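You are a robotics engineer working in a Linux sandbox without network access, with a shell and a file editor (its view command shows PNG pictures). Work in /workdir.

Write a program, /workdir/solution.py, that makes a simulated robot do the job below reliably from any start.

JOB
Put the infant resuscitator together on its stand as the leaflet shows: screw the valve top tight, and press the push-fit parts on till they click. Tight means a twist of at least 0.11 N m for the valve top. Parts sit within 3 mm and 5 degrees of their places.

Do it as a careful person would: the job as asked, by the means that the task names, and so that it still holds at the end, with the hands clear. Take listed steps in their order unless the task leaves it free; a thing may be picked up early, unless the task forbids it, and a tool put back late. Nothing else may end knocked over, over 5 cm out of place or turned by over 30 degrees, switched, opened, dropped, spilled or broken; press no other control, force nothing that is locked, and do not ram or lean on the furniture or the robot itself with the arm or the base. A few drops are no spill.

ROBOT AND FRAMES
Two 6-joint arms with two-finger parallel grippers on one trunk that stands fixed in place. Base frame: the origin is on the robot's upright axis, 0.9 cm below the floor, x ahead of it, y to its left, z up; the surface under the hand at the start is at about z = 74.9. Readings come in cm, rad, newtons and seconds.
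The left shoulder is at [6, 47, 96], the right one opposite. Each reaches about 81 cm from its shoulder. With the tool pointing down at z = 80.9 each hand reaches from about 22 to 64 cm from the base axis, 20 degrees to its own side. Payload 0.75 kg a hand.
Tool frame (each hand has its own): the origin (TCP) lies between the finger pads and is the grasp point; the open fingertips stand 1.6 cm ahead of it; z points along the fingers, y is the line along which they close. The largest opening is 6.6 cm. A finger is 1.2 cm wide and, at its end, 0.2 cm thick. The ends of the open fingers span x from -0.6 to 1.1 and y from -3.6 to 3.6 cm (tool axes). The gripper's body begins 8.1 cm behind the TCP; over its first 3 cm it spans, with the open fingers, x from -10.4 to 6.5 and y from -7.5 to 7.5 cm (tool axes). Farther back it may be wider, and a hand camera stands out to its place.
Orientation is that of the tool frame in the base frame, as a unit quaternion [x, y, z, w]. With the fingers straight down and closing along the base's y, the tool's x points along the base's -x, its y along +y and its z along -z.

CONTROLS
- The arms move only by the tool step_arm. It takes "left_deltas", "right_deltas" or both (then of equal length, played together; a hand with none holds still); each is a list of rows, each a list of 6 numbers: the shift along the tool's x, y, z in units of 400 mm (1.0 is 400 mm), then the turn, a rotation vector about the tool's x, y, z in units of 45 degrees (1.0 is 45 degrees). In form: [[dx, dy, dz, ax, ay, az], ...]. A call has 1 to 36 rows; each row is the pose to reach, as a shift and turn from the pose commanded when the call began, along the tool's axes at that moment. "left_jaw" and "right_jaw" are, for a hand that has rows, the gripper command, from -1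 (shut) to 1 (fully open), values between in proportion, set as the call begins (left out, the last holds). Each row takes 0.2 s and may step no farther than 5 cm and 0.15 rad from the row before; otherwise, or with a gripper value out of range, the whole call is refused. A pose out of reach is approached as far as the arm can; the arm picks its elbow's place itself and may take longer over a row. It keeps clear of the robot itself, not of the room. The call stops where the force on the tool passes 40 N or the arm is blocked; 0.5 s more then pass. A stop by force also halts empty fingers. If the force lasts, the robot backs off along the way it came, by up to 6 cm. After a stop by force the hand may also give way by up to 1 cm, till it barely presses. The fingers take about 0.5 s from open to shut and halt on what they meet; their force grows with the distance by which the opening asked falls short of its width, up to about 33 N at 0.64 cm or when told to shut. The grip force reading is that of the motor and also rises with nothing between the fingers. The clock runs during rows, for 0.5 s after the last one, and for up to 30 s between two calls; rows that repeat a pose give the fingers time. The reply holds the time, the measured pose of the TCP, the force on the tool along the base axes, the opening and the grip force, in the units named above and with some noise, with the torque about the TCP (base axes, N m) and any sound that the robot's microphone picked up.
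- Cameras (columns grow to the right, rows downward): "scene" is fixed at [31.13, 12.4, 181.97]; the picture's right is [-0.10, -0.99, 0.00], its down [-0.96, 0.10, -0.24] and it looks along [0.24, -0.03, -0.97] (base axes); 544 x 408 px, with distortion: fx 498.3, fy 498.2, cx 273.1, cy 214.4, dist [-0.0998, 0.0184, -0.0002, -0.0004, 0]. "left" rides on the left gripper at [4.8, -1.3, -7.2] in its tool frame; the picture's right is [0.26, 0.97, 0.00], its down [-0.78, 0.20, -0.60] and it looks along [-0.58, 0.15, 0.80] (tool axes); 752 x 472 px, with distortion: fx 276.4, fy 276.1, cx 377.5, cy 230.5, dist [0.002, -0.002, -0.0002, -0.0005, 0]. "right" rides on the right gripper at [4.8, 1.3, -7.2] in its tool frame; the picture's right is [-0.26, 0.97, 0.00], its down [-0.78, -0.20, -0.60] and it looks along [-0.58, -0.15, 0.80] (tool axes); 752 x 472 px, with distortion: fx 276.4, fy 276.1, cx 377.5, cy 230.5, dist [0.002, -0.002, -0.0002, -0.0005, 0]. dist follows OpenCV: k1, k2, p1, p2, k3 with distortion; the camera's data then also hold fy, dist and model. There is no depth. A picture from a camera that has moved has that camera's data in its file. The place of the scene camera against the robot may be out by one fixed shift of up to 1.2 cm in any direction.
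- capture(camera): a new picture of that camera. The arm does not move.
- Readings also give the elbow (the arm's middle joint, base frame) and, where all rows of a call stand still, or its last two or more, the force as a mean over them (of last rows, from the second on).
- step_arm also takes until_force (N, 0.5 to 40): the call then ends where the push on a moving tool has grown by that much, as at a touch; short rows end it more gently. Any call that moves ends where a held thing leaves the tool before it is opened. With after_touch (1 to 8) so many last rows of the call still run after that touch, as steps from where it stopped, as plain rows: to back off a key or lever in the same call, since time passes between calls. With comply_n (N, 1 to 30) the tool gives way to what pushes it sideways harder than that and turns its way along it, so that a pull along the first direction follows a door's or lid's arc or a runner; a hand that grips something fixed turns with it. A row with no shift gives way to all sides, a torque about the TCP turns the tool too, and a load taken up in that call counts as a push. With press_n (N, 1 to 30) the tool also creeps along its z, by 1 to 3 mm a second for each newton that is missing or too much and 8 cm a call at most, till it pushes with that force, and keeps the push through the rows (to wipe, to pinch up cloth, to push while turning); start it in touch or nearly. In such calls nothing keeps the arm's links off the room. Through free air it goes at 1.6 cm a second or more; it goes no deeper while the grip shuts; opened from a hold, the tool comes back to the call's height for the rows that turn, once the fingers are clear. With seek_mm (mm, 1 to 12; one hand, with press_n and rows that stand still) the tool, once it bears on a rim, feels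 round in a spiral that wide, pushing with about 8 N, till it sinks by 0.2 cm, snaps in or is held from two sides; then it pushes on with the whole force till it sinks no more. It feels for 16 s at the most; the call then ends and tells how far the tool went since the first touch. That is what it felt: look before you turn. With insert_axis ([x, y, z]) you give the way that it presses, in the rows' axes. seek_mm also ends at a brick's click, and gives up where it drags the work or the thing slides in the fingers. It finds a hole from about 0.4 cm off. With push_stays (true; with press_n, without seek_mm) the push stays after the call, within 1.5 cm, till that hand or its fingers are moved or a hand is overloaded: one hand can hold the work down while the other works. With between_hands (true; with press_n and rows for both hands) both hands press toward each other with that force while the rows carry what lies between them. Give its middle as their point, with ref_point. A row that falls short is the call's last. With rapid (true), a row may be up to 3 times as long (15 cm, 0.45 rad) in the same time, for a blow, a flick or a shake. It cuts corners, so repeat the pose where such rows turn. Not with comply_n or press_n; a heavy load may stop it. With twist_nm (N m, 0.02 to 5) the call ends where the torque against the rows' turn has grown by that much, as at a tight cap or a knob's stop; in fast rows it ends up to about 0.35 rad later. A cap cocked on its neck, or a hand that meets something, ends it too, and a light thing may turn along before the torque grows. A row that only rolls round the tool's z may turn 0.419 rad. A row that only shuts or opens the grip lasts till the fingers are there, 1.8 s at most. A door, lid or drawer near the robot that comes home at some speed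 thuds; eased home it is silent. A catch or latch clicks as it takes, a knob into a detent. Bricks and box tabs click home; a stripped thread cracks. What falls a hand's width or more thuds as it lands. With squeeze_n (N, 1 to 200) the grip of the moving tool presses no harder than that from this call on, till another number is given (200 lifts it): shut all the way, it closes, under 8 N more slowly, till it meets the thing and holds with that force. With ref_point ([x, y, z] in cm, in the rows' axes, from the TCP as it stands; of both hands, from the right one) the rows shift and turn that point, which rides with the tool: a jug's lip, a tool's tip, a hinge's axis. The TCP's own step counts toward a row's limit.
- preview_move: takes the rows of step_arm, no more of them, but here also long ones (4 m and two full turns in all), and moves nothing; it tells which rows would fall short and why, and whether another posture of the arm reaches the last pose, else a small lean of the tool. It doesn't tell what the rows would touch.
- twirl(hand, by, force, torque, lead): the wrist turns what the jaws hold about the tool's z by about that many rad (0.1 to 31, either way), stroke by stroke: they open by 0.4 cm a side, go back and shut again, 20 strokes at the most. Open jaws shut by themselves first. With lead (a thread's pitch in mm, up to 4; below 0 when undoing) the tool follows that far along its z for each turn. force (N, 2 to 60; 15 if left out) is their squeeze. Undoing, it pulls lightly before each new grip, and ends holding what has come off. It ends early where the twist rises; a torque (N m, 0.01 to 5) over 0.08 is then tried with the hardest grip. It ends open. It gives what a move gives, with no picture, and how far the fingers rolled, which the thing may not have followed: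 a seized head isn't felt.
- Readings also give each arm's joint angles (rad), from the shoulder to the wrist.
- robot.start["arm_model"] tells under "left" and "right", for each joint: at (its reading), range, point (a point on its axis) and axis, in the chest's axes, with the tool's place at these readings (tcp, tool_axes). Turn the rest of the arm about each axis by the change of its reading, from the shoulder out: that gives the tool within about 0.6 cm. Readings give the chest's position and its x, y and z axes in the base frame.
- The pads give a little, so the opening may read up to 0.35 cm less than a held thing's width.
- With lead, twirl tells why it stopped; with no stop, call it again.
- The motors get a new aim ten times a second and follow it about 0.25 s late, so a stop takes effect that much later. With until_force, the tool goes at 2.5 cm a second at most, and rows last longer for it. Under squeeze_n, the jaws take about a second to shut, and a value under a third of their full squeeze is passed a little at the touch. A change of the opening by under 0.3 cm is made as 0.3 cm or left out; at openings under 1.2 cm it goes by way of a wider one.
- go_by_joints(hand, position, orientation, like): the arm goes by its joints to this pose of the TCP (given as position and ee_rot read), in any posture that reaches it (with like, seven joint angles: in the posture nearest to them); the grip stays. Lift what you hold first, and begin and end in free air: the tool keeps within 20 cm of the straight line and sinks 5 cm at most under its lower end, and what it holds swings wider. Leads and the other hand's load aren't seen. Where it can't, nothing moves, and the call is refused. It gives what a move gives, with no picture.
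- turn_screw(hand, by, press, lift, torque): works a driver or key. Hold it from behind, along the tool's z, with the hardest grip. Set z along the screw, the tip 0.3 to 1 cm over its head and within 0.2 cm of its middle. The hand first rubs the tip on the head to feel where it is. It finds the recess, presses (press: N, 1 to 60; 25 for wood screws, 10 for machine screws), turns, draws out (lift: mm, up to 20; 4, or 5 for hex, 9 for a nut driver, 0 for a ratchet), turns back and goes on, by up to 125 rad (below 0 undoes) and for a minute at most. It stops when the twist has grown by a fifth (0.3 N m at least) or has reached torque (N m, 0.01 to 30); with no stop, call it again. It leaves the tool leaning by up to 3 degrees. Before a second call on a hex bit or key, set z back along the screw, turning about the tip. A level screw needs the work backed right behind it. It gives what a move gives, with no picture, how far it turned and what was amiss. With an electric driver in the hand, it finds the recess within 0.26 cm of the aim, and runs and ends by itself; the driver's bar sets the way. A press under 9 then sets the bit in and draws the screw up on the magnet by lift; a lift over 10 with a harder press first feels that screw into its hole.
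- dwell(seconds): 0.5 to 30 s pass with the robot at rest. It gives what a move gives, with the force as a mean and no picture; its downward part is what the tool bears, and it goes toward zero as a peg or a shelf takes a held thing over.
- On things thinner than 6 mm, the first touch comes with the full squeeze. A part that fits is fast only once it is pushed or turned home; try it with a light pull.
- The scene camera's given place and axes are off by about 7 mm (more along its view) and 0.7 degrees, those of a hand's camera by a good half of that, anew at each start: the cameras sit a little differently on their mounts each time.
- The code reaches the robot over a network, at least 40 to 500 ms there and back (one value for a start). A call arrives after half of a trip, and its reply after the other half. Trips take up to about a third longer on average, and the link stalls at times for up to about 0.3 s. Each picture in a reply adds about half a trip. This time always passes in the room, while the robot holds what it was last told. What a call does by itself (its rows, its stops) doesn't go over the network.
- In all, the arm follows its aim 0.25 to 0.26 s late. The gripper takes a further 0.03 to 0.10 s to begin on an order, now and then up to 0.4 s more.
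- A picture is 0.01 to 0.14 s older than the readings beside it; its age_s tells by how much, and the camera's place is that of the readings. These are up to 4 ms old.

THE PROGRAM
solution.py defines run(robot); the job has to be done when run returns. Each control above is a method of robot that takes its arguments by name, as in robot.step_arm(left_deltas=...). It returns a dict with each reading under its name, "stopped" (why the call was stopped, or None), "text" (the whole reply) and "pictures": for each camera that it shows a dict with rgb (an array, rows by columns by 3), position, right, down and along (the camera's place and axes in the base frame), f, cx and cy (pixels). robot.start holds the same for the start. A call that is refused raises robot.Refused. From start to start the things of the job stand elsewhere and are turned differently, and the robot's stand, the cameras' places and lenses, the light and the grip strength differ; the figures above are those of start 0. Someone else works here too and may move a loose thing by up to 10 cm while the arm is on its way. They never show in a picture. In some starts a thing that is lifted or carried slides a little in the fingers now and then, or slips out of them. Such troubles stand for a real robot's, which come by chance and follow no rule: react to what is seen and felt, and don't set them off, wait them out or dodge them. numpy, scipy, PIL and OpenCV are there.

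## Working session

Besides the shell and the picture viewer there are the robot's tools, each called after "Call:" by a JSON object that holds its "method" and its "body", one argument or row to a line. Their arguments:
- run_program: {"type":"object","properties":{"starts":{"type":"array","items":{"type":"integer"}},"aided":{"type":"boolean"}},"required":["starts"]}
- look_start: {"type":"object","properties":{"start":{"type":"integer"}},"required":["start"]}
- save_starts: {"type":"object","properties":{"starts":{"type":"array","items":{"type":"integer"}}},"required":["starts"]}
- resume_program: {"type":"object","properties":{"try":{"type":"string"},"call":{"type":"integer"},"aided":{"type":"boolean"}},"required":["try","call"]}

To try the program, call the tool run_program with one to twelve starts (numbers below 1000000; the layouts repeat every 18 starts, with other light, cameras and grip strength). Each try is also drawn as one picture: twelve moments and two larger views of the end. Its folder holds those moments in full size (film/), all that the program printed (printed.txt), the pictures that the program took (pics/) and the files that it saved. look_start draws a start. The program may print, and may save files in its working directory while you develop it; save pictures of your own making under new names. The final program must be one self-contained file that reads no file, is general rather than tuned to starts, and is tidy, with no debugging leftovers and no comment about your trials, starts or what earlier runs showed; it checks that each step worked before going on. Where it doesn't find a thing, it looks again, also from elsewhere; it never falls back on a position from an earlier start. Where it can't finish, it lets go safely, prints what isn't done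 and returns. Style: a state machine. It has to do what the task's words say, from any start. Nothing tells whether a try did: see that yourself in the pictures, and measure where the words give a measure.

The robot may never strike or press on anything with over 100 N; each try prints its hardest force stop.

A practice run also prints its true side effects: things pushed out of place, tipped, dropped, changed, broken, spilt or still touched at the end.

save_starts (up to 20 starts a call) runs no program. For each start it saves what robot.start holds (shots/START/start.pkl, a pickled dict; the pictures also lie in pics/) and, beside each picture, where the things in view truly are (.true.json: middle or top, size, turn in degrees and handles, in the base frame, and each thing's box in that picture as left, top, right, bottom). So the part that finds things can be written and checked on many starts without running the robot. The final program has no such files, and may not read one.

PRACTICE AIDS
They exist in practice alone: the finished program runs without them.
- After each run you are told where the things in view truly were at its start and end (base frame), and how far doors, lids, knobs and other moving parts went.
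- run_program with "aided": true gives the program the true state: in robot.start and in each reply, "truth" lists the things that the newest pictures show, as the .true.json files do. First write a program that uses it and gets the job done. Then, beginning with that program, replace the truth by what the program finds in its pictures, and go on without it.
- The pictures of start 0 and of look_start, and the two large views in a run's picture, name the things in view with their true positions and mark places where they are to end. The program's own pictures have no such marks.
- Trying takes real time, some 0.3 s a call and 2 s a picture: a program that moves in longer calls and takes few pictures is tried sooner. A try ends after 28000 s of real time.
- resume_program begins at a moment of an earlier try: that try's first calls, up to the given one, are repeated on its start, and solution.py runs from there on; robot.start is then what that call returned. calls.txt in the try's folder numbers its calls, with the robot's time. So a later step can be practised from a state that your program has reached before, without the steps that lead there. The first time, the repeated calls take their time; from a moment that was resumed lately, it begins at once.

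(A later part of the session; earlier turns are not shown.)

```bash
cd /workdir && cat src/f_world.py
```

```text
# ---------------------------------------------------------------------------------------------
# The robot's picture of its surroundings
# ---------------------------------------------------------------------------------------------

FIXED = 1e-3
GRIPPER_BODY = [block((-2.7, 2.7), (-7.5, 7.5), (-12.5, -8.5), 0.2), block((-12, -3), (-2.6, 2.6), (-15, -10), 0.2),
                block((-3, 3), (-3.5, 3.5), (-22, -12.5), 0.2)]
UPPER_ARM, FOREARM = [block((-8, 3), (-4, 4), (0, 33))], [block((-3, 32), (-4, 4), (-3.5, 3.5))]
AROUND = unit([v for v in itertools.product((-1, 0, 1), repeat=3) if any(v)])


@functools.lru_cache(64)
def fingers(gap, margin):
    return [finger_piece(FINGER[a:b], gap, side, margin) for side in (-1, 1) for a, b in ((0, 2), (1, 5), (4, 6))]


class Fingertip(Hull):
    """The end of a finger; only its silhouette short of the cut is a true edge."""

    def edges(self, eye, step):
        points, ways, rim = super().edges(eye, step)
        keep = rim & (points[:, 2] > FINGER[1][0] + 0.1)
        return points[keep], ways[keep], rim[keep]


class World:
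    """The table, the things on it and the hands, as far as the pictures have shown them."""

    def __init__(self, link):
        self.link, self.estimate = link, Estimate()
        self.hands = [Hand(self, arm) for arm in link.arms]
        pictures = link.reply["pictures"]
        self.cameras = {"scene": Thing(self.estimate, None, None, camera_pose(pictures["scene"]), [1.0] * 3 + [0.01] * 3)}
        for hand in self.hands:
            mount = inv(hand.arm.fk(hand.arm.q)) @ camera_pose(pictures[hand.side])
            self.cameras[hand.side] = Thing(self.estimate, None, hand, mount, [0.35, 0.3, 0.45] + [0.004] * 3)
        self.whites = {name: white_of(pictures[name]["rgb"]) for name in self.cameras}
        self.table = Thing(self.estimate, None, None, shift(z=74.0), [FIXED, FIXED, 1.2, 5e-4, 5e-4, 1e-4])
        self.things, self.furniture = {}, []
        self.edge = np.eye(4)   # a frame on the table's front edge, with x pointing inward

    @property
    def everything(self):
        return [*self.things.values(), *self.furniture]

    def near(self, point, distance, *but):
        return [thing for thing in self.things.values() if thing not in but and norm(thing.centre - point) < distance]

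    def inland(self, spots):
        """How far places are from the table's front edge."""
        return (spots[..., :2] - self.edge[:2, 3]) @ self.edge[:2, 0]

    def floor(self, spots):
        """The height of the table, a tray or the stand's plate at these places."""
        height = np.zeros(np.shape(spots)[:-1])
        for thing in self.everything:
            if thing.kind in (TRAY, STAND):
                *half, top = thing.kind.solids[thing.kind is STAND].corners.max(0)
                on_it = (np.abs((spots[..., :2] - thing.pose[:2, 3]) @ thing.pose[:2, :2]) < half).all(-1)
                height = np.where(on_it, top, height)
        return self.table.pose[2, 3] + height

    def free_spots(self, hand, room):
        """Places to set something down with that much room round it, the handiest first."""
        spots = np.stack(grid(np.arange(20.0, 70, 3), np.arange(-60.0, 61, 3)), 1)
        spots = np.c_[spots, self.floor(spots)]
        cloud = [put(thing.pose, np.vstack(thing.kind.skins[thing.kind is TRAY:]))[:, :2]
                 for thing in self.everything if thing.parent is not hand]
        free = np.minimum(cKDTree(np.vstack(cloud)).query(spots[:, :2])[0], self.inland(spots) - 4)
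        cost = (np.abs(norm((spots - hand.arm.shoulder)[:, :2], axis=1) - 52) + 0.2 * norm(spots - hand.pose[:3, 3], axis=1)
                + 10 * (room - free).clip(0) - 10 * (spots[:, 2] - self.table.pose[2, 3]))
        return spots[cost.argsort()]

    def look(self, camera):
        self.estimate.tidy()
        for hand in self.hands:
            hand.renew_play()
        picture = Picture(self.link.picture(camera), self.cameras[camera], self.whites[camera])
        for hand in self.hands:
            links = np.linalg.inv(hand.arm.links(hand.q)) @ picture.pose
            if hand.side == camera:
                picture.arms.append((fingers(hand.arm.gap, 0.09), links[6]))
            else:
                picture.arms += [(fingers(hand.arm.gap, 0.2) + GRIPPER_BODY, links[6]),
                                 (UPPER_ARM, links[1]), (FOREARM, links[2])]
        return picture

    def screens(self, picture, but=None):
        """All that may hide a thing in this picture."""
        eye = picture.pose
        return picture.arms + [(thing.kind.solids, inv(thing.pose) @ eye) for thing in self.everything
                               if thing is not but and thing.kind is not TRAY]

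    def expect(self, picture, thing):
        """A thing's pose in a picture's camera frame, and the covariance of that."""
        pose, rates = self.estimate.relative(picture.chain, thing.chain())
        return pose, rates @ self.estimate.covariance @ rates.T + np.diag([0.03 ** 2] * 3 + [0.002 ** 2] * 3)

    def measure(self, picture, thing, strict=False):
        """Fits a thing to a picture; if it is there, the estimate takes that in."""
        shape = thing.kind
        if thing.parent in self.hands and shape.grip.soft:
            arm = thing.parent.arm
            shape = shape.squashed(thing.pose_on(thing.parent)[1, :3], arm.gap + 0.003 * arm.grip_force)
        fit = track(picture, shape, *self.expect(picture, thing), self.screens(picture, thing))
        if fit.quality > 0.58 and fit.share > 0.7 if strict else fit.seen:
            self.estimate.add(as_sighting(fit, picture, shape, thing.chain()))
        return fit

    def measure_fingers(self, picture, hand):
        """Finds how a hand's camera sits, from the open fingers in its picture."""
        tips = Kind("fingers", [Fingertip(finger_piece(FINGER[:2], hand.arm.gap, side).corners) for side in (-1, 1)])
        expected, doubt = self.expect(picture, hand)
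        outline = Outline(picture, tips, expected, spacing=6.0)
        shifts = np.stack(grid(*[np.arange(-1.3, 1.31, 0.1)] * 3), 1)
        pixels = picture.pixels(put(expected, outline.points + shifts[:, None]))
        light, dark = (np.log(picture.colours(pixels + k * outline.normals).mean(2).clip(0) + 20) for k in (3, -3))
        start = expected @ shift(*shifts[np.sqrt(np.abs(light - dark)).mean(1).argmax()])
        fit = snap(picture, tips, start, expected, doubt, (), (4.0, 2.5, 1.5, 1.0, 0.7))
        if fit.quality > 0.7:
            self.estimate.add(as_sighting(fit, picture, tips, hand.chain()))
        return fit.quality > 0.7

    def note(self, kind, pose, spread):
        """Notes that a thing rests on the table or in a tray, about so near this pose in the base frame."""
        upright = abs(pose[2, 2]) > 0.99
        spread = [spread, spread, 0.03 if upright else 0.1, 0.002, 0.002, FIXED if kind.round and upright else 0.15]
        pose = inv(self.table.pose) @ pose
        if kind in (TRAY, LEAFLET):
            self.furniture.append(Thing(self.estimate, kind, self.table, pose, spread))
            return self.furniture[-1]
        if kind in self.things:
            self.things[kind].settle(self.table, pose, spread)
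        else:
            self.things[kind] = Thing(self.estimate, kind, self.table, pose, spread)
        return self.things[kind]

    def forget(self, thing):
        del self.estimate.current[thing]
        self.things.pop(thing.kind, None)
        self.furniture = [other for other in self.furniture if other is not thing]


class Space:
    """What one hand has to keep clear of at this moment."""

    def __init__(self, hand, ignore=(), also=(), bare=None):
        world = hand.world
        self.hand, self.floor = hand, world.table.pose[2, 3]
        things = [thing for thing in world.everything if thing not in ignore]
        self.load = [put(thing.pose_on(hand), thing.kind.skin[::9]) for thing in things if thing.parent is hand]
        cloud = [put(thing.pose, thing.kind.skin) for thing in things if thing.parent is not hand]
        cloud += [put(bare.pose, skin) for skin in bare.kind.skins[1:]] if bare else []
        for q, gap in [(hand.other.q, hand.other.arm.gap), *also]:
            centres, radii = hand.other.balls(q, gap)
            cloud.append((centres[:, None] + radii[:, None, None] * AROUND).reshape(-1, 3))
        self.cloud = cKDTree(np.vstack(cloud))

    def clearance(self, q, gap):
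        centres, radii = self.hand.balls(q, gap, self.load)
        from_things = self.cloud.query(centres, distance_upper_bound=8)[0]
        from_trunk = np.maximum(centres[..., 0] - 17, centres[..., 2] - 88)
        return (np.minimum(np.minimum(from_things, from_trunk), centres[..., 2] - self.floor) - radii).min(-1)

    def cost(self, q, gap):
        """How awkward postures are; infinite for those out of reach or in collision."""
        arm = self.hand.arm
        room = np.minimum(q - arm.low, arm.high - q)
        able = room.min(-1) > 0
        clear = np.full(able.shape, -1.0)
        clear[able] = self.clearance(q[able], gap)
        cost = (np.exp(-room.clip(0) / 0.25).sum(-1) + np.exp(-np.abs(q[..., 4]) / 0.25) + np.exp(-clear.clip(0) / 0.5)
                + 0.15 * np.abs(np.sin(q[..., 3])) + 0.03 * np.abs(q[..., 5]) + 0.05 * np.abs(q[..., 3]))
        return np.where(clear > 0, cost, np.inf)

    def postures(self, poses, gap, *on_the_way):
        """For each tool pose the better posture and its cost: the worst of it and of the poses on the way to it."""
        best, least = 0.0, np.full(len(poses), np.inf)
        for wrist in ([0, 0, 0, 0, 900, 0], [0, 0, 0, 0, -900, 0]):
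            q = self.hand.arm.ik(poses, np.array(wrist))
            cost = np.where(np.abs(q[:, 3]) < 2.0, 0.0, np.inf)
            for others in (poses, *on_the_way):
                left = np.isfinite(cost)
                there = self.hand.arm.ik(others[left], q[left])
                swing = np.abs(there - q[left]).max(1)
                cost[left] = np.maximum(cost[left], self.cost(there, gap) + swing ** 2)
            best, least = np.where((cost < least)[:, None], q, best), np.minimum(cost, least)
        return best, least

    def from_above(self, poses, gap, rise):
        return self.postures(poses, gap, shift(z=rise) @ poses, shift(z=rise / 2.5) @ poses)


class Hand(Tool):
    """Moves a tool to true poses, clear of what is known to be around."""

    def __init__(self, world, arm):
        super().__init__(world.estimate, arm)
        self.world, self.side = world, arm.side
        self.outward = 1 if arm.side == "left" else -1
        self.rest = np.array([0.0, -0.35, 1.95, 0.0, 1.3, 0.0])

    @property
    def other(self):
        return next(hand for hand in self.world.hands if hand is not self)

    def look(self):
        return self.world.look(self.side)

    def balls(self, q, gap, load=()):
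        """Centres and radii of balls that cover the forearm, the gripper and its load, with a margin."""
        cuts = np.array(FINGER)[::-1]
        balls = [(x, y, -10.4, 3.0) for x in (-1, 1) for y in (-6, -3, 0, 3, 6)]
        balls += [(-5, 0, -12.5, 3.5), (-8.5, 0, -12.3, 4.6), (5.3, -1.4 * self.outward, -7.8, 2.2)]
        balls += [(0, 0, z, 4.8) for z in (-14, -17, -20)]
        for z in (1.35, 0.7, -0.2, -1.3, -2.7, -4.6, -6.8):
            x0, x1, inner, _, outer = (np.interp(z, cuts[:, 0], column) for column in cuts.T[1:])
            r = max((outer - inner) / 2, 0.22)
            balls += [(x, side * (gap + inner + outer) / 2, z, r + 0.08 * (1.6 - z))
                      for x in np.linspace(x0 + r, x1 - r, 3) for side in (-1, 1)]
        balls = np.array(balls + [(*point, 0.4) for points in load for point in points])
        links = self.arm.links(q)
        forearm = np.outer(np.linspace(0, 25, 6), [1, 0, 0])
        centres = [points @ np.swapaxes(link[..., :3, :3], -1, -2) + link[..., None, :3, 3]
                   for points, link in ((balls[:, :3], links[6]), (forearm, links[2]))]
        return np.concatenate(centres, -2), np.r_[balls[:, 3], np.full(len(forearm), 5.5)]

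    def travel(self, goal, pace=1.0, jaw=None):
        """Goes to a posture by the shortest of a few ways that is clear."""
        space, start = Space(self), self.q
        ups = []
        for q in (start, goal):
            inward = -spin(Z, q[0])[:3, 0]
            raised = [self.arm.ik(shift(*up * UP + back * inward) @ self.arm.fk(q), q)
                      for up, back in ((5, 2), (12, 6), (3, 12), (22, 14))]
            ups.append([[]] + [[via] for via in raised if ((via > self.arm.low) & (via < self.arm.high)).all()])
        folded = [np.r_[q[0], self.rest[1:]] for q in (start, goal)]
        ways = [np.array([start, *a, *middle, *b, goal]) for a in ups[0] for b in ups[1] for middle in ([], folded)]
        ways.sort(key=lambda way: (np.abs(np.diff(way, axis=0)) @ LEVERS).sum())
        gaps = {self.arm.gap, self.arm.gap if jaw is None else jaw}
        for wanted in (1.5, 0.3):
            for way in ways:
                along = np.r_[0, (np.abs(np.diff(way, axis=0)) @ LEVERS).cumsum()]
                at = np.linspace(0, along[-1], int(along[-1] / 2) + 2)
                path = np.stack([np.interp(at, along, joint) for joint in way.T], 1)
                clear = np.min([space.clearance(path, gap) for gap in gaps], 0)
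                needed = np.minimum(np.minimum(clear[0] + 0.03 * at, clear[-1] + 0.03 * at[::-1]) - 0.15, wanted)
                if (clear >= needed).all():
                    return self.arm.follow([self.as_read(q) for q in way[1:]], pace, jaw=jaw)
        raise Trouble(f"no clear way for the {self.side} arm")

    def park(self):
        if np.abs(self.q - self.rest).max() > 0.1:
            self.travel(self.rest)

    def line(self, pose, pace=0.3, **options):
        """Goes straight to a pose."""
        q, start = self.q, self.pose
        step = between(start, pose)
        path = []
        for share in np.linspace(0, 1, int(norm(step * np.repeat([0.7, 10], 3))) + 2)[1:]:
            q = self.arm.ik(start @ change(share * step), q)
            if (q < self.arm.low - 0.12).any() or (q > self.arm.high + 0.07).any():
                raise Trouble(f"out of the {self.side} arm's reach")
            path.append(self.as_read(q))
        self.arm.follow(path, pace, **options)

    def withdraw(self):
        """Draws the open fingers off what they are round, by the easiest way that does not brush it."""
        angle = np.radians(np.arange(-90, 91, 15))
        far = np.array([[1.5], [3.0], [4.5]])
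        poses = self.pose @ shift(far * np.sin(angle), 0, -far * np.cos(angle))
        q = self.arm.ik(poses, self.q)
        room = np.minimum(q - self.arm.low, self.arm.high - q).min(-1)
        cost = np.exp(-room / 0.05) + np.exp(-Space(self).clearance(q, self.arm.gap) / 0.3) + ((q - self.q) ** 2).max(-1)
        self.line(poses[-1, (cost.sum(0) + 0.5 * angle ** 2 - 0.15 * poses[-1, :, 2, 3]).argmin()])

    def correct(self, pose, point=TIP, tolerance=0.08, free=True):
        """Brings a point of the tool right above or below its place in a pose, mostly by the wrist."""
        ease, behind = np.array([0.7, 0.3, 0.6, 4.0, 4.0, 0.0]), np.zeros(6)
        for _ in range(4):
            at = put(self.pose, point)
            miss = (put(pose, point) - at)[:2]
            if norm(miss) < tolerance:
                break
            rates = self.arm.rates(self.q, at)[:2] * ease
            q = self.arm.q + ease * (rates.T @ np.linalg.solve(rates @ rates.T + 50 * np.eye(2), miss))
            self.arm.follow([q + behind], 0.15, free)
            behind += 0.0 if free else 0.3 * (q - self.arm.q)

    def arrive(self, pose, point=TIP):
        """Goes to a pose close by, in as many steps as it takes for a point of the tool to be there."""
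        self.line(shift(z=0.1) @ pose, 0.15)
        for _ in range(3):
            if abs(put(pose, point)[2] - put(self.pose, point)[2]) < 0.12:
                break
            self.line(pose, 0.15)
        self.correct(pose, point)

    def press(self, pose, point, most):
        """Pushes down toward a pose, ever harder, until something clicks; tells whether it did."""
        for force in [4, *np.arange(4, most, 3), most]:
            above = put(self.pose, point)[2] - put(pose, point)[2]
            if "snap" in self.arm.link.heard or above < -0.6:
                break
            if self.arm.drive([self.bearing(shift(z=above) @ pose, -force * UP, point)] * 3):
                break
        dbg('press', force, put(self.pose, point) - put(pose, point), self.arm.link.reply[self.side + '_ft_force'])
        return "snap" in self.arm.link.heard

    def bearing(self, pose, force, point=TIP):
        """Where to aim the motors so that the tool stands at a pose and pushes with a force at a point of it."""
        q = self.as_read(self.arm.ik(pose, self.q))
        load = force @ self.arm.rates(q, put(self.arm.fk(q), point))[:3]
        return q + self.arm.sag(q) + self.arm.urge * self.arm.friction + load / STIFFNESS

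    def relax(self):
        """Stops pushing, without moving."""
        self.arm.urge = np.zeros(6)
        self.arm.glide(self.bearing(self.pose, -1.5 * UP))

    def get_clear(self):
        """Lets go of whatever is between the fingers and goes to rest."""
        if Space(self).clearance(self.q, self.arm.gap) < 2:
            self.arm.set_jaw(min(self.arm.gap + 1.5, OPEN))
            self.withdraw()
        self.park()

    def view(self, point, distance=18.0, elevation=0.9, bearing=0.0, also=()):
        """Points the camera at a place: from about that far and high, and that much round from the arm's line."""
        camera = self.world.cameras[self.side].pose_on(self)[:3, 3]
        far, high, round_by, ahead = grid([0, 3, 6, 10, 16, 24], [-0.45, -0.3, -0.15, 0, 0.15, 0.3],
                                          [-0.6, -0.3, 0, 0.3, 0.6], [0.25, 0.6, 0.85])
        ray = unit(np.stack([-np.sin(ahead), np.full(len(far), 0.15 * self.outward), np.cos(ahead)], 1))
        x, y, _ = point - self.arm.shoulder
        poses = (shift(*point) @ pointing(np.arctan2(y, x) + bearing + round_by, np.pi / 2 - elevation - high - ahead)
                 @ shift(*-(camera + ray * (distance + far)[:, None]).T))
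        q, cost = Space(self, also=also).postures(poses, OPEN, shift(z=-1.5) @ poses)
        cost += 0.07 * far + 4 * high ** 2 + 0.8 * round_by ** 2
        if np.isinf(cost.min()):
            raise Trouble(f"the {self.side} camera cannot be brought to see {np.round(point)}")
        self.travel(q[cost.argmin()], jaw=OPEN)
```

```bash
cd /workdir && sed -n 1,300p src/h_job.py
```

```text
# ---------------------------------------------------------------------------------------------
# The job
# ---------------------------------------------------------------------------------------------

YAWS = np.radians(np.arange(0, 360, 10))
TILTS = np.radians(np.arange(-180, 180, 5))
ROLL = np.eye(6)[5]
# Where a hand surveys the table from: how far ahead and outward, and its turn inward and tilt.
LOOKOUTS = [(25, 30, 0, -0.15), (36, 18, 0.5, 0.1), (42, 28, 0, 0.05), (48, 34, 0, 0.25), (36, 42, -0.15, 0)]
TIGHT = 0.2                     # N m as the motor reads it; the wrist's own friction is about 0.03 of that
SLID = [0.25, 0.05, 0.25, 0.05, 0.12, 0.05]                      # how far a part may have shifted in the fingers
BY_THE_SIDE = Grip(1.0, 4.0, OPEN, bite=0.6)                     # on the valve body, below the thread


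class Job:
    """A state machine: each state is a method that does one step, checks it and returns the next state.

    survey > calibrate > choose_spot (> pull_stand), then for each part in the leaflet's order
    approach (> search) > pick > carry (> put_down) > align > insert > release > check, where a push
    fit adds push (> press_home) and the valve top adds steady > screw; at last square_up > finish.
    Trouble in any state leads to recover, and too much of it to give_up.
    """

    def __init__(self, robot):
        self.link = Link(robot)
        self.world = World(self.link)
        self.things, self.hands = self.world.things, self.world.hands
        self.to_do = list(LEAFLET_ORDER)
        self.tries = collections.Counter()
        self.hand, self.seat, self.spot = self.hands[0], None, None
        self.fast = False       # whether the part has clicked or is screwed tight

    def run(self, state):
        while state:
            state = self.step(state)

    def step(self, state):
        try:
            return state()
        except Trouble as trouble:
            print(f"{state.__name__}: {trouble}")
            return self.recover if self.may_try("recover", 10) else self.give_up

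    def may_try(self, what, times):
        """Counts an attempt at something, for the part that is being mounted."""
        self.tries[what, len(self.to_do)] += 1
        return self.tries[what, len(self.to_do)] <= times

    # What the states share

    @property
    def kind(self):
        return self.to_do[0] if self.to_do else None

    @property
    def part(self):
        return self.things.get(self.kind)

    @property
    def tower(self):
        return [self.things[kind] for kind in [STAND] + LEAFLET_ORDER if kind not in self.to_do]

    def astray(self):
        """The part's pose on its seat."""
        return inv(self.seat) @ self.part.pose_on(self.things[self.kind.on])

    def height(self):
        return self.astray()[2, 3]

    def foot(self):
        """The held part's foot in the tool's frame."""
        return self.part.pose_on(self.hand)[:3, 3]

    def goal(self, height):
        """The tool's pose that puts the held part so far above its seat."""
        return self.things[self.kind.on].pose @ self.seat @ shift(z=height) @ inv(self.part.pose_on(self.hand))

    def sees(self, hand, thing, *others):
        picture = hand.look()
        for other in others:
            self.world.measure(picture, other)
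        return self.world.measure(picture, thing).seen

    def shake_tower(self):
        """The tower stands loosely in the socket, so it may lean and turn whenever it is touched."""
        if HOUSING not in self.to_do:
            self.things[HOUSING].loosen([0.05, 0.05, 0.03, 0.008, 0.008, FIXED if BODY in self.to_do else 0.1])

    def watch(self):
        """Measures the part and the top of the tower with both hands' cameras; tells if the part was seen."""
        return any([self.sees(hand, self.part, *self.tower[-5:]) for hand in (self.hand.other, self.hand)])

    def holds(self):
        """Whether the part is still between the fingers; if so, it is measured there."""
        for spread in (0.3, 1.0, 3.0):
            self.part.loosen(spread * np.array(SLID))
            if self.sees(self.hand, self.part):
                return self.hand.arm.gap > 0.3 * self.kind.grip.width
        return False

    def reach(self, hand, thing, held, q, opening):
        """Brings the open fingers down round a thing, making sure on the way that it is still there."""
        hand.travel(hand.arm.ik(shift(z=5) @ thing.pose @ held, q), jaw=opening)
        for rise in (5, 2):
            if rise < 5:
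                hand.line(shift(z=rise) @ thing.pose @ held)
            if not self.sees(hand, thing):
                raise Trouble(f"the {thing.kind.name} is no longer where it was")
        hand.correct(thing.pose @ held, tolerance=0.12)
        hand.arrive(thing.pose @ held)

    # Getting ready

    def sweep(self):
        """Pictures of the whole table, from the scene camera and then from each hand high above it."""
        for hand in self.hands:
            hand.park()
        yield self.world.look("scene")
        for hand in (self.hand, self.hand.other):
            for x, y, turn, tilt in LOOKOUTS:
                pose = shift(x, hand.outward * y, 109) @ pointing(-hand.outward * turn, tilt)
                hand.travel(hand.arm.ik(pose, hand.rest), jaw=OPEN)
                yield hand.look()
            hand.park()

    def survey(self):
        for hand in self.hands:
            hand.arm.anchor()
            self.world.measure_fingers(hand.look(), hand)
            hand.arm.follow([hand.rest])
        self.find_all(list(self.sweep()))
        return self.calibrate

    def calibrate(self):
        """Looks at the stand from several sides, which shows how the arms' readings err."""
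        stand = self.things[STAND]
        for hand in self.hands:
            for distance, elevation, bearing in ((24, 0.7, 0.7), (22, 0.7, -0.7), (18, 1.3, 0)):
                hand.view(stand.centre, distance, elevation, bearing)
                self.sees(hand, stand, *self.world.near(hand.pose[:3, 3], 25, stand))
            hand.park()
        return self.choose_spot

    def choose_spot(self):
        """Finds a free place for the stand where a hand can stand upright above the valve top."""
        stand = self.things[STAND]
        here = stand.centre[:2]
        spots = here + np.stack(grid(np.arange(-24, 25), np.arange(-24, 25)), 1)
        spots = spots[norm(spots - here, axis=1).argsort()]
        left, right = (norm(spots - hand.arm.shoulder[:2], axis=1) for hand in self.hands)
        cost = (0.3 * (left - 60).clip(0) ** 2 + 0.3 * (right - 58).clip(0) ** 2
                + 4 * (np.minimum(left, right) - 54).clip(0) ** 2 + 0.3 * norm(spots - here, axis=1))
        others = [thing for thing in self.world.everything if thing is not stand]
        others = cKDTree(np.vstack([put(thing.pose, thing.kind.skin)[:, :2] for thing in others]))
        plate = put(stand.pose, STAND.skin[(np.abs(STAND.skin).max(1) > 7) & (STAND.skin[:, 2] < 0.1)])[:, :2] - here
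        room = min(others.query(plate + here)[0].min() - 0.1, 1.5)
        i = next(i for i in cost.argsort() if i == 0 or (
            self.world.inland(plate + spots[i]).min() > 1
            and others.query(plate + np.linspace(here, spots[i], 12)[:, None], distance_upper_bound=2)[0].min() > room))
        dbg(here, spots[i], left[i], right[i], cost[0], cost[i])
        if cost[0] - cost[i] < 15 or not self.may_try("pull", 3):
            return self.approach
        self.spot = spots[i]
        return self.pull_stand

    def pull_stand(self):
        """Takes the stand by the wall of its socket and slides it, bearing some of its weight."""
        stand, grip = self.things[STAND], STAND.grip
        way = np.r_[self.spot - stand.centre[:2], 0]
        yaw, tilt = grid(YAWS, np.radians(np.arange(0, 41, 5)))
        holds = grip.pose(yaw, tilt)
        plans = []
        for hand in self.hands:
            space = Space(hand, [stand])
            q, cost = space.from_above(stand.pose @ holds, grip.opening, 5)
            cost += space.cost(hand.arm.ik(shift(*way) @ stand.pose @ holds, q), grip.opening) + 2 * tilt ** 2
            lever = abs(np.cross(stand.centre - hand.arm.shoulder, unit(way))[2])
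            plans.append((cost.min() + lever / 60, hand, holds[cost.argmin()], q[cost.argmin()]))
        cost, hand, held, q = min(plans, key=lambda plan: plan[0])
        if np.isinf(cost):
            return self.approach
        self.hand = hand
        self.reach(hand, stand, held, q, grip.opening)
        hand.arm.set_jaw(0)
        start, extra = hand.pose, np.zeros(6)
        hand.arm.urge = np.array([0, -1, -1, 0, 0, 0])
        hand.arm.glide(hand.bearing(start, 4 * UP))
        for share in [*np.linspace(0, 1, int(norm(way) / 2.5) + 2)[1:], 1, 1]:
            pose = shift(*way * share) @ start
            if hand.arm.glide(hand.bearing(pose, 4 * UP + 4 * unit(way)) + extra, 6):
                break
            extra[0] = np.clip(extra[0] + 0.7 * (hand.arm.ik(pose, q) - hand.q)[0], -0.08, 0.08)
        hand.relax()
        hand.arm.set_jaw(grip.opening)
        moved = shift(*(put(hand.pose, TIP) - put(start, TIP))[:2])
        self.world.note(STAND, moved @ stand.pose, 1.0)
        hand.line(shift(z=5) @ hand.pose)
        self.find_stand(hand)
        hand.park()
        return self.choose_spot

    def find_stand(self, hand):
        hand.view(self.things[STAND].centre, 22, 0.8)
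        picture = hand.look()
        if not (self.world.measure(picture, self.things[STAND]).seen or self.world.find(picture, STAND)
                or any(self.world.find(picture, STAND) for picture in self.sweep())):
            raise Trouble("the stand is not to be seen")

    # Fetching a part

    def approach(self):
        """Takes a close look at the part, and at what lies round it."""
        if not self.part:
            return self.search
        self.hand = hand = min(self.hands, key=lambda hand: norm(self.part.centre - hand.arm.shoulder))
        hand.other.park()
        hand.view(self.part.centre, 16 + self.kind.size, 1.0)
        picture = hand.look()
        for thing in self.world.near(self.part.centre, 18, *self.tower):
            if thing.parent is self.world.table:
                self.world.find_again(picture, thing)
        return self.pick if self.part else self.search

    def search(self):
        if not any(self.world.find(picture, self.kind) for picture in self.sweep()) or not self.may_try("search", 8):
            raise Trouble(f"the {self.kind.name} is not to be found")
        return self.approach

    def seats(self):
        """The poses that the part may end in, one for each turn about the tower's axis that the leaflet allows."""
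        base = self.things[self.kind.on].pose @ self.kind.seat
        if self.kind is BODY:
            yaws = heading(self.things[STAND].pose) + np.arange(4) * np.pi / 2
            x, y, _ = self.hands[1].arm.shoulder - base[:3, 3]
            yaws = yaws[np.abs(wrap(yaws - np.arctan2(y, x))) < 0.9]
        elif self.kind is DIVERTER:
            yaws = heading(self.things[BODY].pose) + np.array([np.pi])
        else:
            yaws = YAWS
        return base @ spin(Z, yaws - heading(base))

    def plan_hold(self):
        """The best way to hold the part, both to take it from where it is and to mount it."""
        hand, kind, grip, pose = self.hand, self.kind, self.kind.grip, self.part.pose
        yaw, tilt = grid(YAWS + np.arctan2(pose[2, 1], pose[2, 0]), TILTS)
        holds = grip.pose(yaw, tilt)
        fair = (np.abs((pose @ holds)[:, 2, 1]) < 0.1) & (lean(pose @ holds) > np.pi - 1.1)
        holds, tilt = holds[fair], tilt[fair]
        q, cost = Space(hand, [self.part], bare=self.part).from_above(pose @ holds, grip.opening, 5)
        space, mounting = Space(hand, [self.part]), np.full(len(holds), np.inf)
        if kind.round:
            for each in np.unique(tilt[np.isfinite(cost)]):
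                poses = shift(z=kind.drop) @ self.seats() @ grip.pose(0, each)
                mounting[tilt == each] = space.from_above(poses, grip.opening, kind.rise)[1].min()
        else:
            mounting = np.min([space.from_above(seat @ holds, grip.opening, kind.rise)[1] for seat in self.seats()], 0)
        cost += np.minimum(mounting + 0.5 * np.sin(tilt) ** 2, 10 + 5 * np.abs(tilt))
        dbg('hold', cost.min(), np.degrees(tilt[cost.argmin()]), q[cost.argmin()])
        if np.isinf(cost.min()):
            raise Trouble(f"the {kind.name} cannot be taken where it is")
        return holds[cost.argmin()], q[cost.argmin()]

    def pick(self):
        hand, part, grip = self.hand, self.part, self.kind.grip
        self.reach(hand, part, *self.plan_hold(), grip.opening)
        hand.arm.set_jaw(grip.shut_to, 6)
        hand.arm.set_jaw(grip.shut_to)
        pose = part.pose_on(hand)
        part.settle(hand, shift(y=grip.off - put(pose, grip.height * UP)[1]) @ pose, 0.5 * np.array(SLID))
        hand.line(shift(z=5) @ hand.pose)
        if not self.holds():
            raise Trouble(f"the {self.kind.name} did not come along")
        return self.carry

    def carry(self):
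        """Brings the part above its seat, and the other hand's camera beside it."""
        hand, kind, part = self.hand, self.kind, self.part
        seats = self.seats()
        poses = shift(z=kind.drop) @ seats @ inv(part.pose_on(hand))
        q, cost = Space(hand, [part]).from_above(poses, kind.grip.width + 1, kind.rise)
        if np.isinf(cost.min()):
            return self.put_down
        self.seat, low = inv(self.things[kind.on].pose) @ seats[cost.argmin()], q[cost.argmin()]
        high = hand.arm.ik(self.goal(kind.drop + kind.rise), low)
        hand.travel(high)
        hand.other.view(put(seats[0], kind.entry * UP), 15, 0.4, also=[(low, OPEN), (high, OPEN)])
        return self.align

    def put_down(self):
        """Sets the part down on a free spot, as nearly upright as the hand can, to take it afresh."""
        hand, part = self.hand, self.part
        hand.other.park()
        spots = self.world.free_spots(hand, self.kind.size + 3)[:6]
        which, yaw, tilt = grid(range(len(spots)), YAWS[::2], np.radians(np.arange(-60, 61, 5)))
        held = part.pose_on(hand)
        lying = pointing(yaw, tilt) @ held
        lying[:, :3, 3] = spots[which] - lying[:, :3, :3] @ self.kind.centre
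        lying[:, 2, 3] = spots[which, 2] + 0.3 - (lying[:, 2, :3] @ self.kind.skin.T).min(1)
```

```bash
cd /workdir && sed -n 300,570p src/h_job.py
```

```text
        lying[:, 2, 3] = spots[which, 2] + 0.3 - (lying[:, 2, :3] @ self.kind.skin.T).min(1)
        poses = lying @ inv(held)
        q, cost = Space(hand, [part]).from_above(poses, self.kind.grip.opening, 4)
        best = (cost + 5 * lean(lying)).argmin()
        if np.isinf(cost[best]) or not self.may_try("put down", 6):
            raise Trouble(f"there is no place to set the {self.kind.name} down")
        hand.travel(hand.arm.ik(shift(z=4) @ poses[best], q[best]))
        hand.arrive(poses[best])
        hand.arm.set_jaw(self.kind.grip.opening)
        part.loosen([0.5, 0.5, 0.3, 0.1, 0.1, 0.1], self.world.table)
        hand.withdraw()
        return self.approach

    # Mounting it

    def align(self):
        hand, kind = self.hand, self.kind
        if not self.holds():
            raise Trouble(f"the {kind.name} has left the fingers")
        self.shake_tower()
        if not any([self.world.measure(picture, thing).seen for picture in [hand.other.look()] for thing in self.tower]):
            raise Trouble("the stand is no longer where it was")
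        self.watch()
        hand.line(self.goal(kind.entry + 0.7), 0.15)
        self.watch()
        return self.insert

    def lower(self, depth, beside):
        """Lowers the part in short steps, keeping it over its seat, until it is so deep or bears on something."""
        hand, stalls = self.hand, 0
        while self.height() > depth + 0.1 and stalls < 3:
            height = self.height()
            threading = abs(height - self.kind.narrows - 0.2) < 0.6
            if not stalls:
                hand.correct(beside @ self.goal(height), self.foot(), 0.06 if threading else 0.15, free=False)
            step = min(0.3 if threading else 0.6, height - depth + 0.1) + 0.12 * stalls
            hand.line(beside @ self.goal(height - step), 0.1, free=False)
            stalls = stalls + 1 if self.height() > height - 0.06 else 0
            dbg('lower', stalls, self.astray()[:3, 3], hand.arm.gap, self.link.reply[hand.side + '_ft_force'][2])

    def insert(self):
        """Lowers the part onto its seat; where it catches on a rim, it is lifted and aimed a little aside."""
        hand, kind = self.hand, self.kind
        count = self.tries["insert", len(self.to_do)]
        beside = shift(*spin(Z, 2.4 * count)[:2, 0] * 0.035 * np.sqrt(max(count - 1, 0)))
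        self.link.heard, self.fast = "", False
        for depth in sorted({max(kind.narrows - 0.5, kind.drop), kind.drop}, reverse=True):
            self.lower(depth, beside)
            self.shake_tower()
            if not self.holds():
                raise Trouble(f"the {kind.name} has left the fingers")
            self.watch()
            dbg('seen', self.astray()[:3, 3], np.degrees(lean(self.astray())))
            if self.height() > min(depth + 1.1, kind.narrows - 0.22) or lean(self.astray()) > 0.2:
                hand.line(shift(z=kind.entry + 1.0 - self.height()) @ hand.pose, 0.15)
                if not self.may_try("insert", 20):
                    raise Trouble(f"the {kind.name} does not go on")
                return self.carry if count % 3 == 2 or lean(self.astray()) > 0.1 else self.align
        return {"push": self.push, "screw": self.steady, "lay": self.release}[kind.fit]

    def push(self):
        """Pushes the part home, as hard as it can be pushed without sliding in the fingers."""
        hand = self.hand
        hand.arm.set_jaw(0)
        self.fast = hand.press(self.goal(0), self.foot(), 0.55 * hand.arm.grip_force)
        return self.release

    def release(self):
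        hand, kind = self.hand, self.kind
        hand.relax()
        hand.arm.set_jaw(kind.grip.opening)
        self.part.settle(self.things[kind.on], self.seat, [0.1, 0.1, 0.3, 0.05, 0.05, FIXED if kind.round else 0.1])
        hand.withdraw()
        return self.check

    def check(self):
        """Goes on to the next part only if this one is seen in its place and has clicked, where it should."""
        kind = self.kind
        self.things[STAND].loosen([0.1, 0.1, 0.01, 0.001, 0.001, 0.01])
        self.shake_tower()
        seen = self.watch()
        if not seen and not self.fast:
            self.hand.view(self.part.centre, 16, 0.7)
            seen = self.sees(self.hand, self.part) or self.world.find_above(self.hand.look(), self.part)
        seated = norm(self.astray()[:3, 3]) < 0.28 and lean(self.astray()) < 0.08
        dbg('CHECK', kind.name, seen, self.fast, self.astray()[:3, 3], np.degrees(lean(self.astray())), np.degrees(heading(self.astray())), truth(kind))
        if self.fast or (seen and seated and kind.fit == "lay"):
            self.to_do.pop(0)
            self.fast = False
            return self.approach if self.to_do else self.square_up
        if not seen:
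            del self.things[kind]
            raise Trouble(f"the {kind.name} did not stay on")
        if kind.ledge and self.height() < kind.narrows - 0.2 and self.may_try("press", 4):
            return self.press_home
        if not self.may_try("take off", 4):
            raise Trouble(f"the {kind.name} does not go home")
        return self.approach

    def press_home(self):
        """Presses on the part from above with both fingertips."""
        hand, part, (radius, height) = self.hand, self.part, self.kind.ledge
        hand.other.park()
        opening = max(2 * radius - 0.2, 0)
        yaw, tilt = grid(YAWS, np.radians(np.arange(-55, 56, 5)))
        presses = shift(z=height + 0.5) @ pointing(yaw, tilt) @ shift(-TIP[0] - 0.4 * np.sign(tilt), 0, -TIP[2])
        q, cost = Space(hand).from_above(part.pose @ presses, opening, 5)
        best = (cost + tilt ** 2).argmin()
        if np.isinf(cost[best]):
            raise Trouble(f"the {self.kind.name} cannot be pressed from above")
        self.reach(hand, part, presses[best], q[best], opening)
        self.fast = hand.press(shift(z=-0.5) @ part.pose @ presses[best], TIP, 34 if self.kind.fit == "push" else 6)
        hand.line(shift(z=2) @ hand.pose)
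        hand.withdraw()
        return self.check

    def steady(self):
        """The hand that is farther off takes the valve body from the side, so that it cannot turn along."""
        body = self.things[BODY]
        self.hand.press(self.goal(0), self.foot(), 6)
        self.hand.relax()
        self.hand.arm.set_jaw(TOP.grip.opening)
        self.part.loosen([0.05, 0.05, 0.1, 0.02, 0.02, FIXED], body)
        self.hand, helper = sorted(self.hands, key=lambda hand: norm(body.centre - hand.arm.shoulder))
        return self.hold_body

    def upright_on_top(self):
        """The posture, with the wrist not rolled, that holds the valve top most nearly along its axis."""
        arm, foot = self.hand.arm, self.part.pose[:3, 3]
        x, y, _ = foot - arm.shoulder
        poses = pointing(np.arctan2(y, x), np.radians(np.arange(60))) @ shift(z=-TIP[2])
        q = arm.ik(shift(*foot + TOP.grip.height * UP) @ poses, self.hand.rest)
        return q[(q[:, 2] > arm.low[2]).argmax()]

    def hold_body(self):
        hand, helper, body = self.hand, self.hand.other, self.things[BODY]
        upright = self.upright_on_top()
        if norm(hand.pose[:3, 3] - self.part.centre) > 3:
            helper.withdraw()
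            helper.park()
            hand.travel(hand.arm.ik(hand.arm.fk(upright) @ shift(5, 0, -1), upright), jaw=TOP.grip.opening)
            self.sees(hand, self.part, body)
            hand.line(hand.arm.fk(self.upright_on_top()))
        rolls = [(upright + roll * ROLL, OPEN) for roll in np.arange(-3, 3.1, 0.4)]
        yaw, tilt, side = grid(YAWS, np.radians(np.arange(75, 106, 5)), (-1, 1))
        holds = BY_THE_SIDE.pose(yaw, tilt * side)
        poses = body.pose @ holds
        q, cost = Space(helper, also=rolls).postures(poses, OPEN, poses @ shift(z=-7), poses @ shift(z=-3))
        if np.isinf(cost.min()):
            raise Trouble("the valve body cannot be held")
        held, q = holds[cost.argmin()], q[cost.argmin()]
        helper.travel(helper.arm.ik(body.pose @ held @ shift(z=-7), q), jaw=OPEN)
        self.shake_tower()
        for back in (2.5, 0):
            if not self.sees(helper, body):
                raise Trouble("the valve body is no longer where it was")
            helper.line(body.pose @ held @ shift(z=-back), 0.2)
        helper.correct(body.pose @ held)
        helper.arm.set_jaw(0, 6)
        helper.arm.set_jaw(0)
        if abs(helper.arm.gap - BY_THE_SIDE.width) > 0.6:
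            raise Trouble("the fingers missed the valve body")
        return self.screw

    def twist(self, more):
        replies = [self.link.reply] + [self.link.call("dwell", seconds=0.5) for _ in range(more)]
        return np.mean([reply[self.hand.side + "_torque"][2] for reply in replies])

    def screw(self):
        """One stroke of the wrist, or less if the twist shows that the valve top is tight."""
        hand, arm, top = self.hand, self.hand.arm, self.part
        if not self.may_try("stroke", 12):
            raise Trouble("the valve top does not get tight")
        arm.set_jaw(TOP.grip.opening)
        top.settle(self.things[BODY], shift(z=self.height()) @ self.seat, [0.03, 0.03, 0.2, 0.01, 0.01, FIXED])
        arm.follow([arm.q + (-2.75 - arm.q[5]) * ROLL])
        self.shake_tower()
        self.watch()
        pose = arm.fk(self.upright_on_top() * (1 - ROLL) + hand.q * ROLL)
        hand.arrive(pose, TIP * UP)
        arm.set_jaw(0, 6)
        arm.set_jaw(0, 20)
        dbg('stroke', self.astray()[:3, 3], np.degrees(np.pi - lean(pose)), truth(TOP), truth(BODY))
        if abs(arm.gap - TOP.grip.width) > 0.5:
            raise Trouble("the fingers missed the valve top")
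        aim = hand.bearing(hand.pose, -3 * UP)
        for angle in np.arange(0.3, 5.5, 0.3):
            if arm.drive([aim + angle * ROLL] * 2):
                break
            if self.twist(0) > TIGHT - 0.03 and self.twist(5) > TIGHT:
                dbg('tight', angle, self.twist(5), self.height())
                self.fast = self.height() < 0.35
                if self.fast:
                    return self.let_go
        return self.screw

    def let_go(self):
        helper = self.hand.other
        self.hand.relax()
        helper.arm.set_jaw(OPEN)
        helper.line(helper.pose @ shift(z=-7))
        return self.release

    # Ending

    def square_up(self):
        """Turns the whole resuscitator in the socket until its side arm is square to the stand, as in the leaflet."""
        hand, body = self.hand, self.things[BODY]
        hand.other.park()
        askew = wrap(4 * (heading(body.pose) - heading(self.things[STAND].pose))) / 4
        dbg('askew', np.degrees(askew), truth(BODY), truth(STAND))
        if abs(askew) < 0.05 or not self.may_try("square up", 2):
            return self.finish
        limiter, grip = self.things[LIMITER], LIMITER.grip
        holds = grip.pose(*grid(YAWS, TILTS[np.abs(TILTS) < 1.6]))
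        q, cost = Space(hand, [limiter]).from_above(limiter.pose @ holds, grip.opening, 5)
        if np.isinf(cost.min()):
            return self.finish
        self.reach(hand, limiter, holds[cost.argmin()], q[cost.argmin()], grip.opening)
        hand.arm.set_jaw(0, 6)
        hand.line(body.pose @ spin(Z, -askew) @ inv(body.pose) @ hand.pose, 0.1)
        hand.arm.set_jaw(grip.opening)
        housing = self.things[HOUSING]
        housing.settle(housing.parent, housing.pose_on(housing.parent) @ spin(Z, -askew), [0.1, 0.1, 0.05, 0.01, 0.01, 0.1])
        hand.withdraw()
        hand.view(body.centre, 18, 0.6)
        self.sees(hand, *self.tower)
        return self.square_up

    def finish(self):
        for hand in (self.hand, self.hand.other):
            hand.park()
        print("The resuscitator is put together.")

    def recover(self):
        """Gets the hands clear, keeping hold of the part if it is still held, and looks where the stand is."""
        for hand in self.hands:
            hand.arm.anchor()
        held = self.part and self.part.parent is self.hand
        if held and not self.holds():
            held = False
            del self.things[self.kind]
        for hand in [self.hand.other] if held else self.hands:
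            hand.get_clear()
        if STAND not in self.things:
            return self.survey
        self.find_stand(self.hand.other)
        self.hand.other.park()
        if not self.to_do:
            return self.square_up
        if self.fast:
            return self.release if held else self.check
        return self.carry if held else self.choose_spot if self.kind is HOUSING else self.approach

    def give_up(self):
        steps = [self.put_down] if self.part and self.part.parent is self.hand else []
        self.tries.clear()
        for step in steps + [hand.get_clear for hand in self.hands]:
            try:
                step()
            except Trouble as trouble:
                print(f"give_up: {trouble}")
        print("Not done:", ", ".join(f"mounting the {kind.name}" for kind in self.to_do) or "squaring up")


def run(robot):
    job = Job(robot)
    job.run(job.survey)
```

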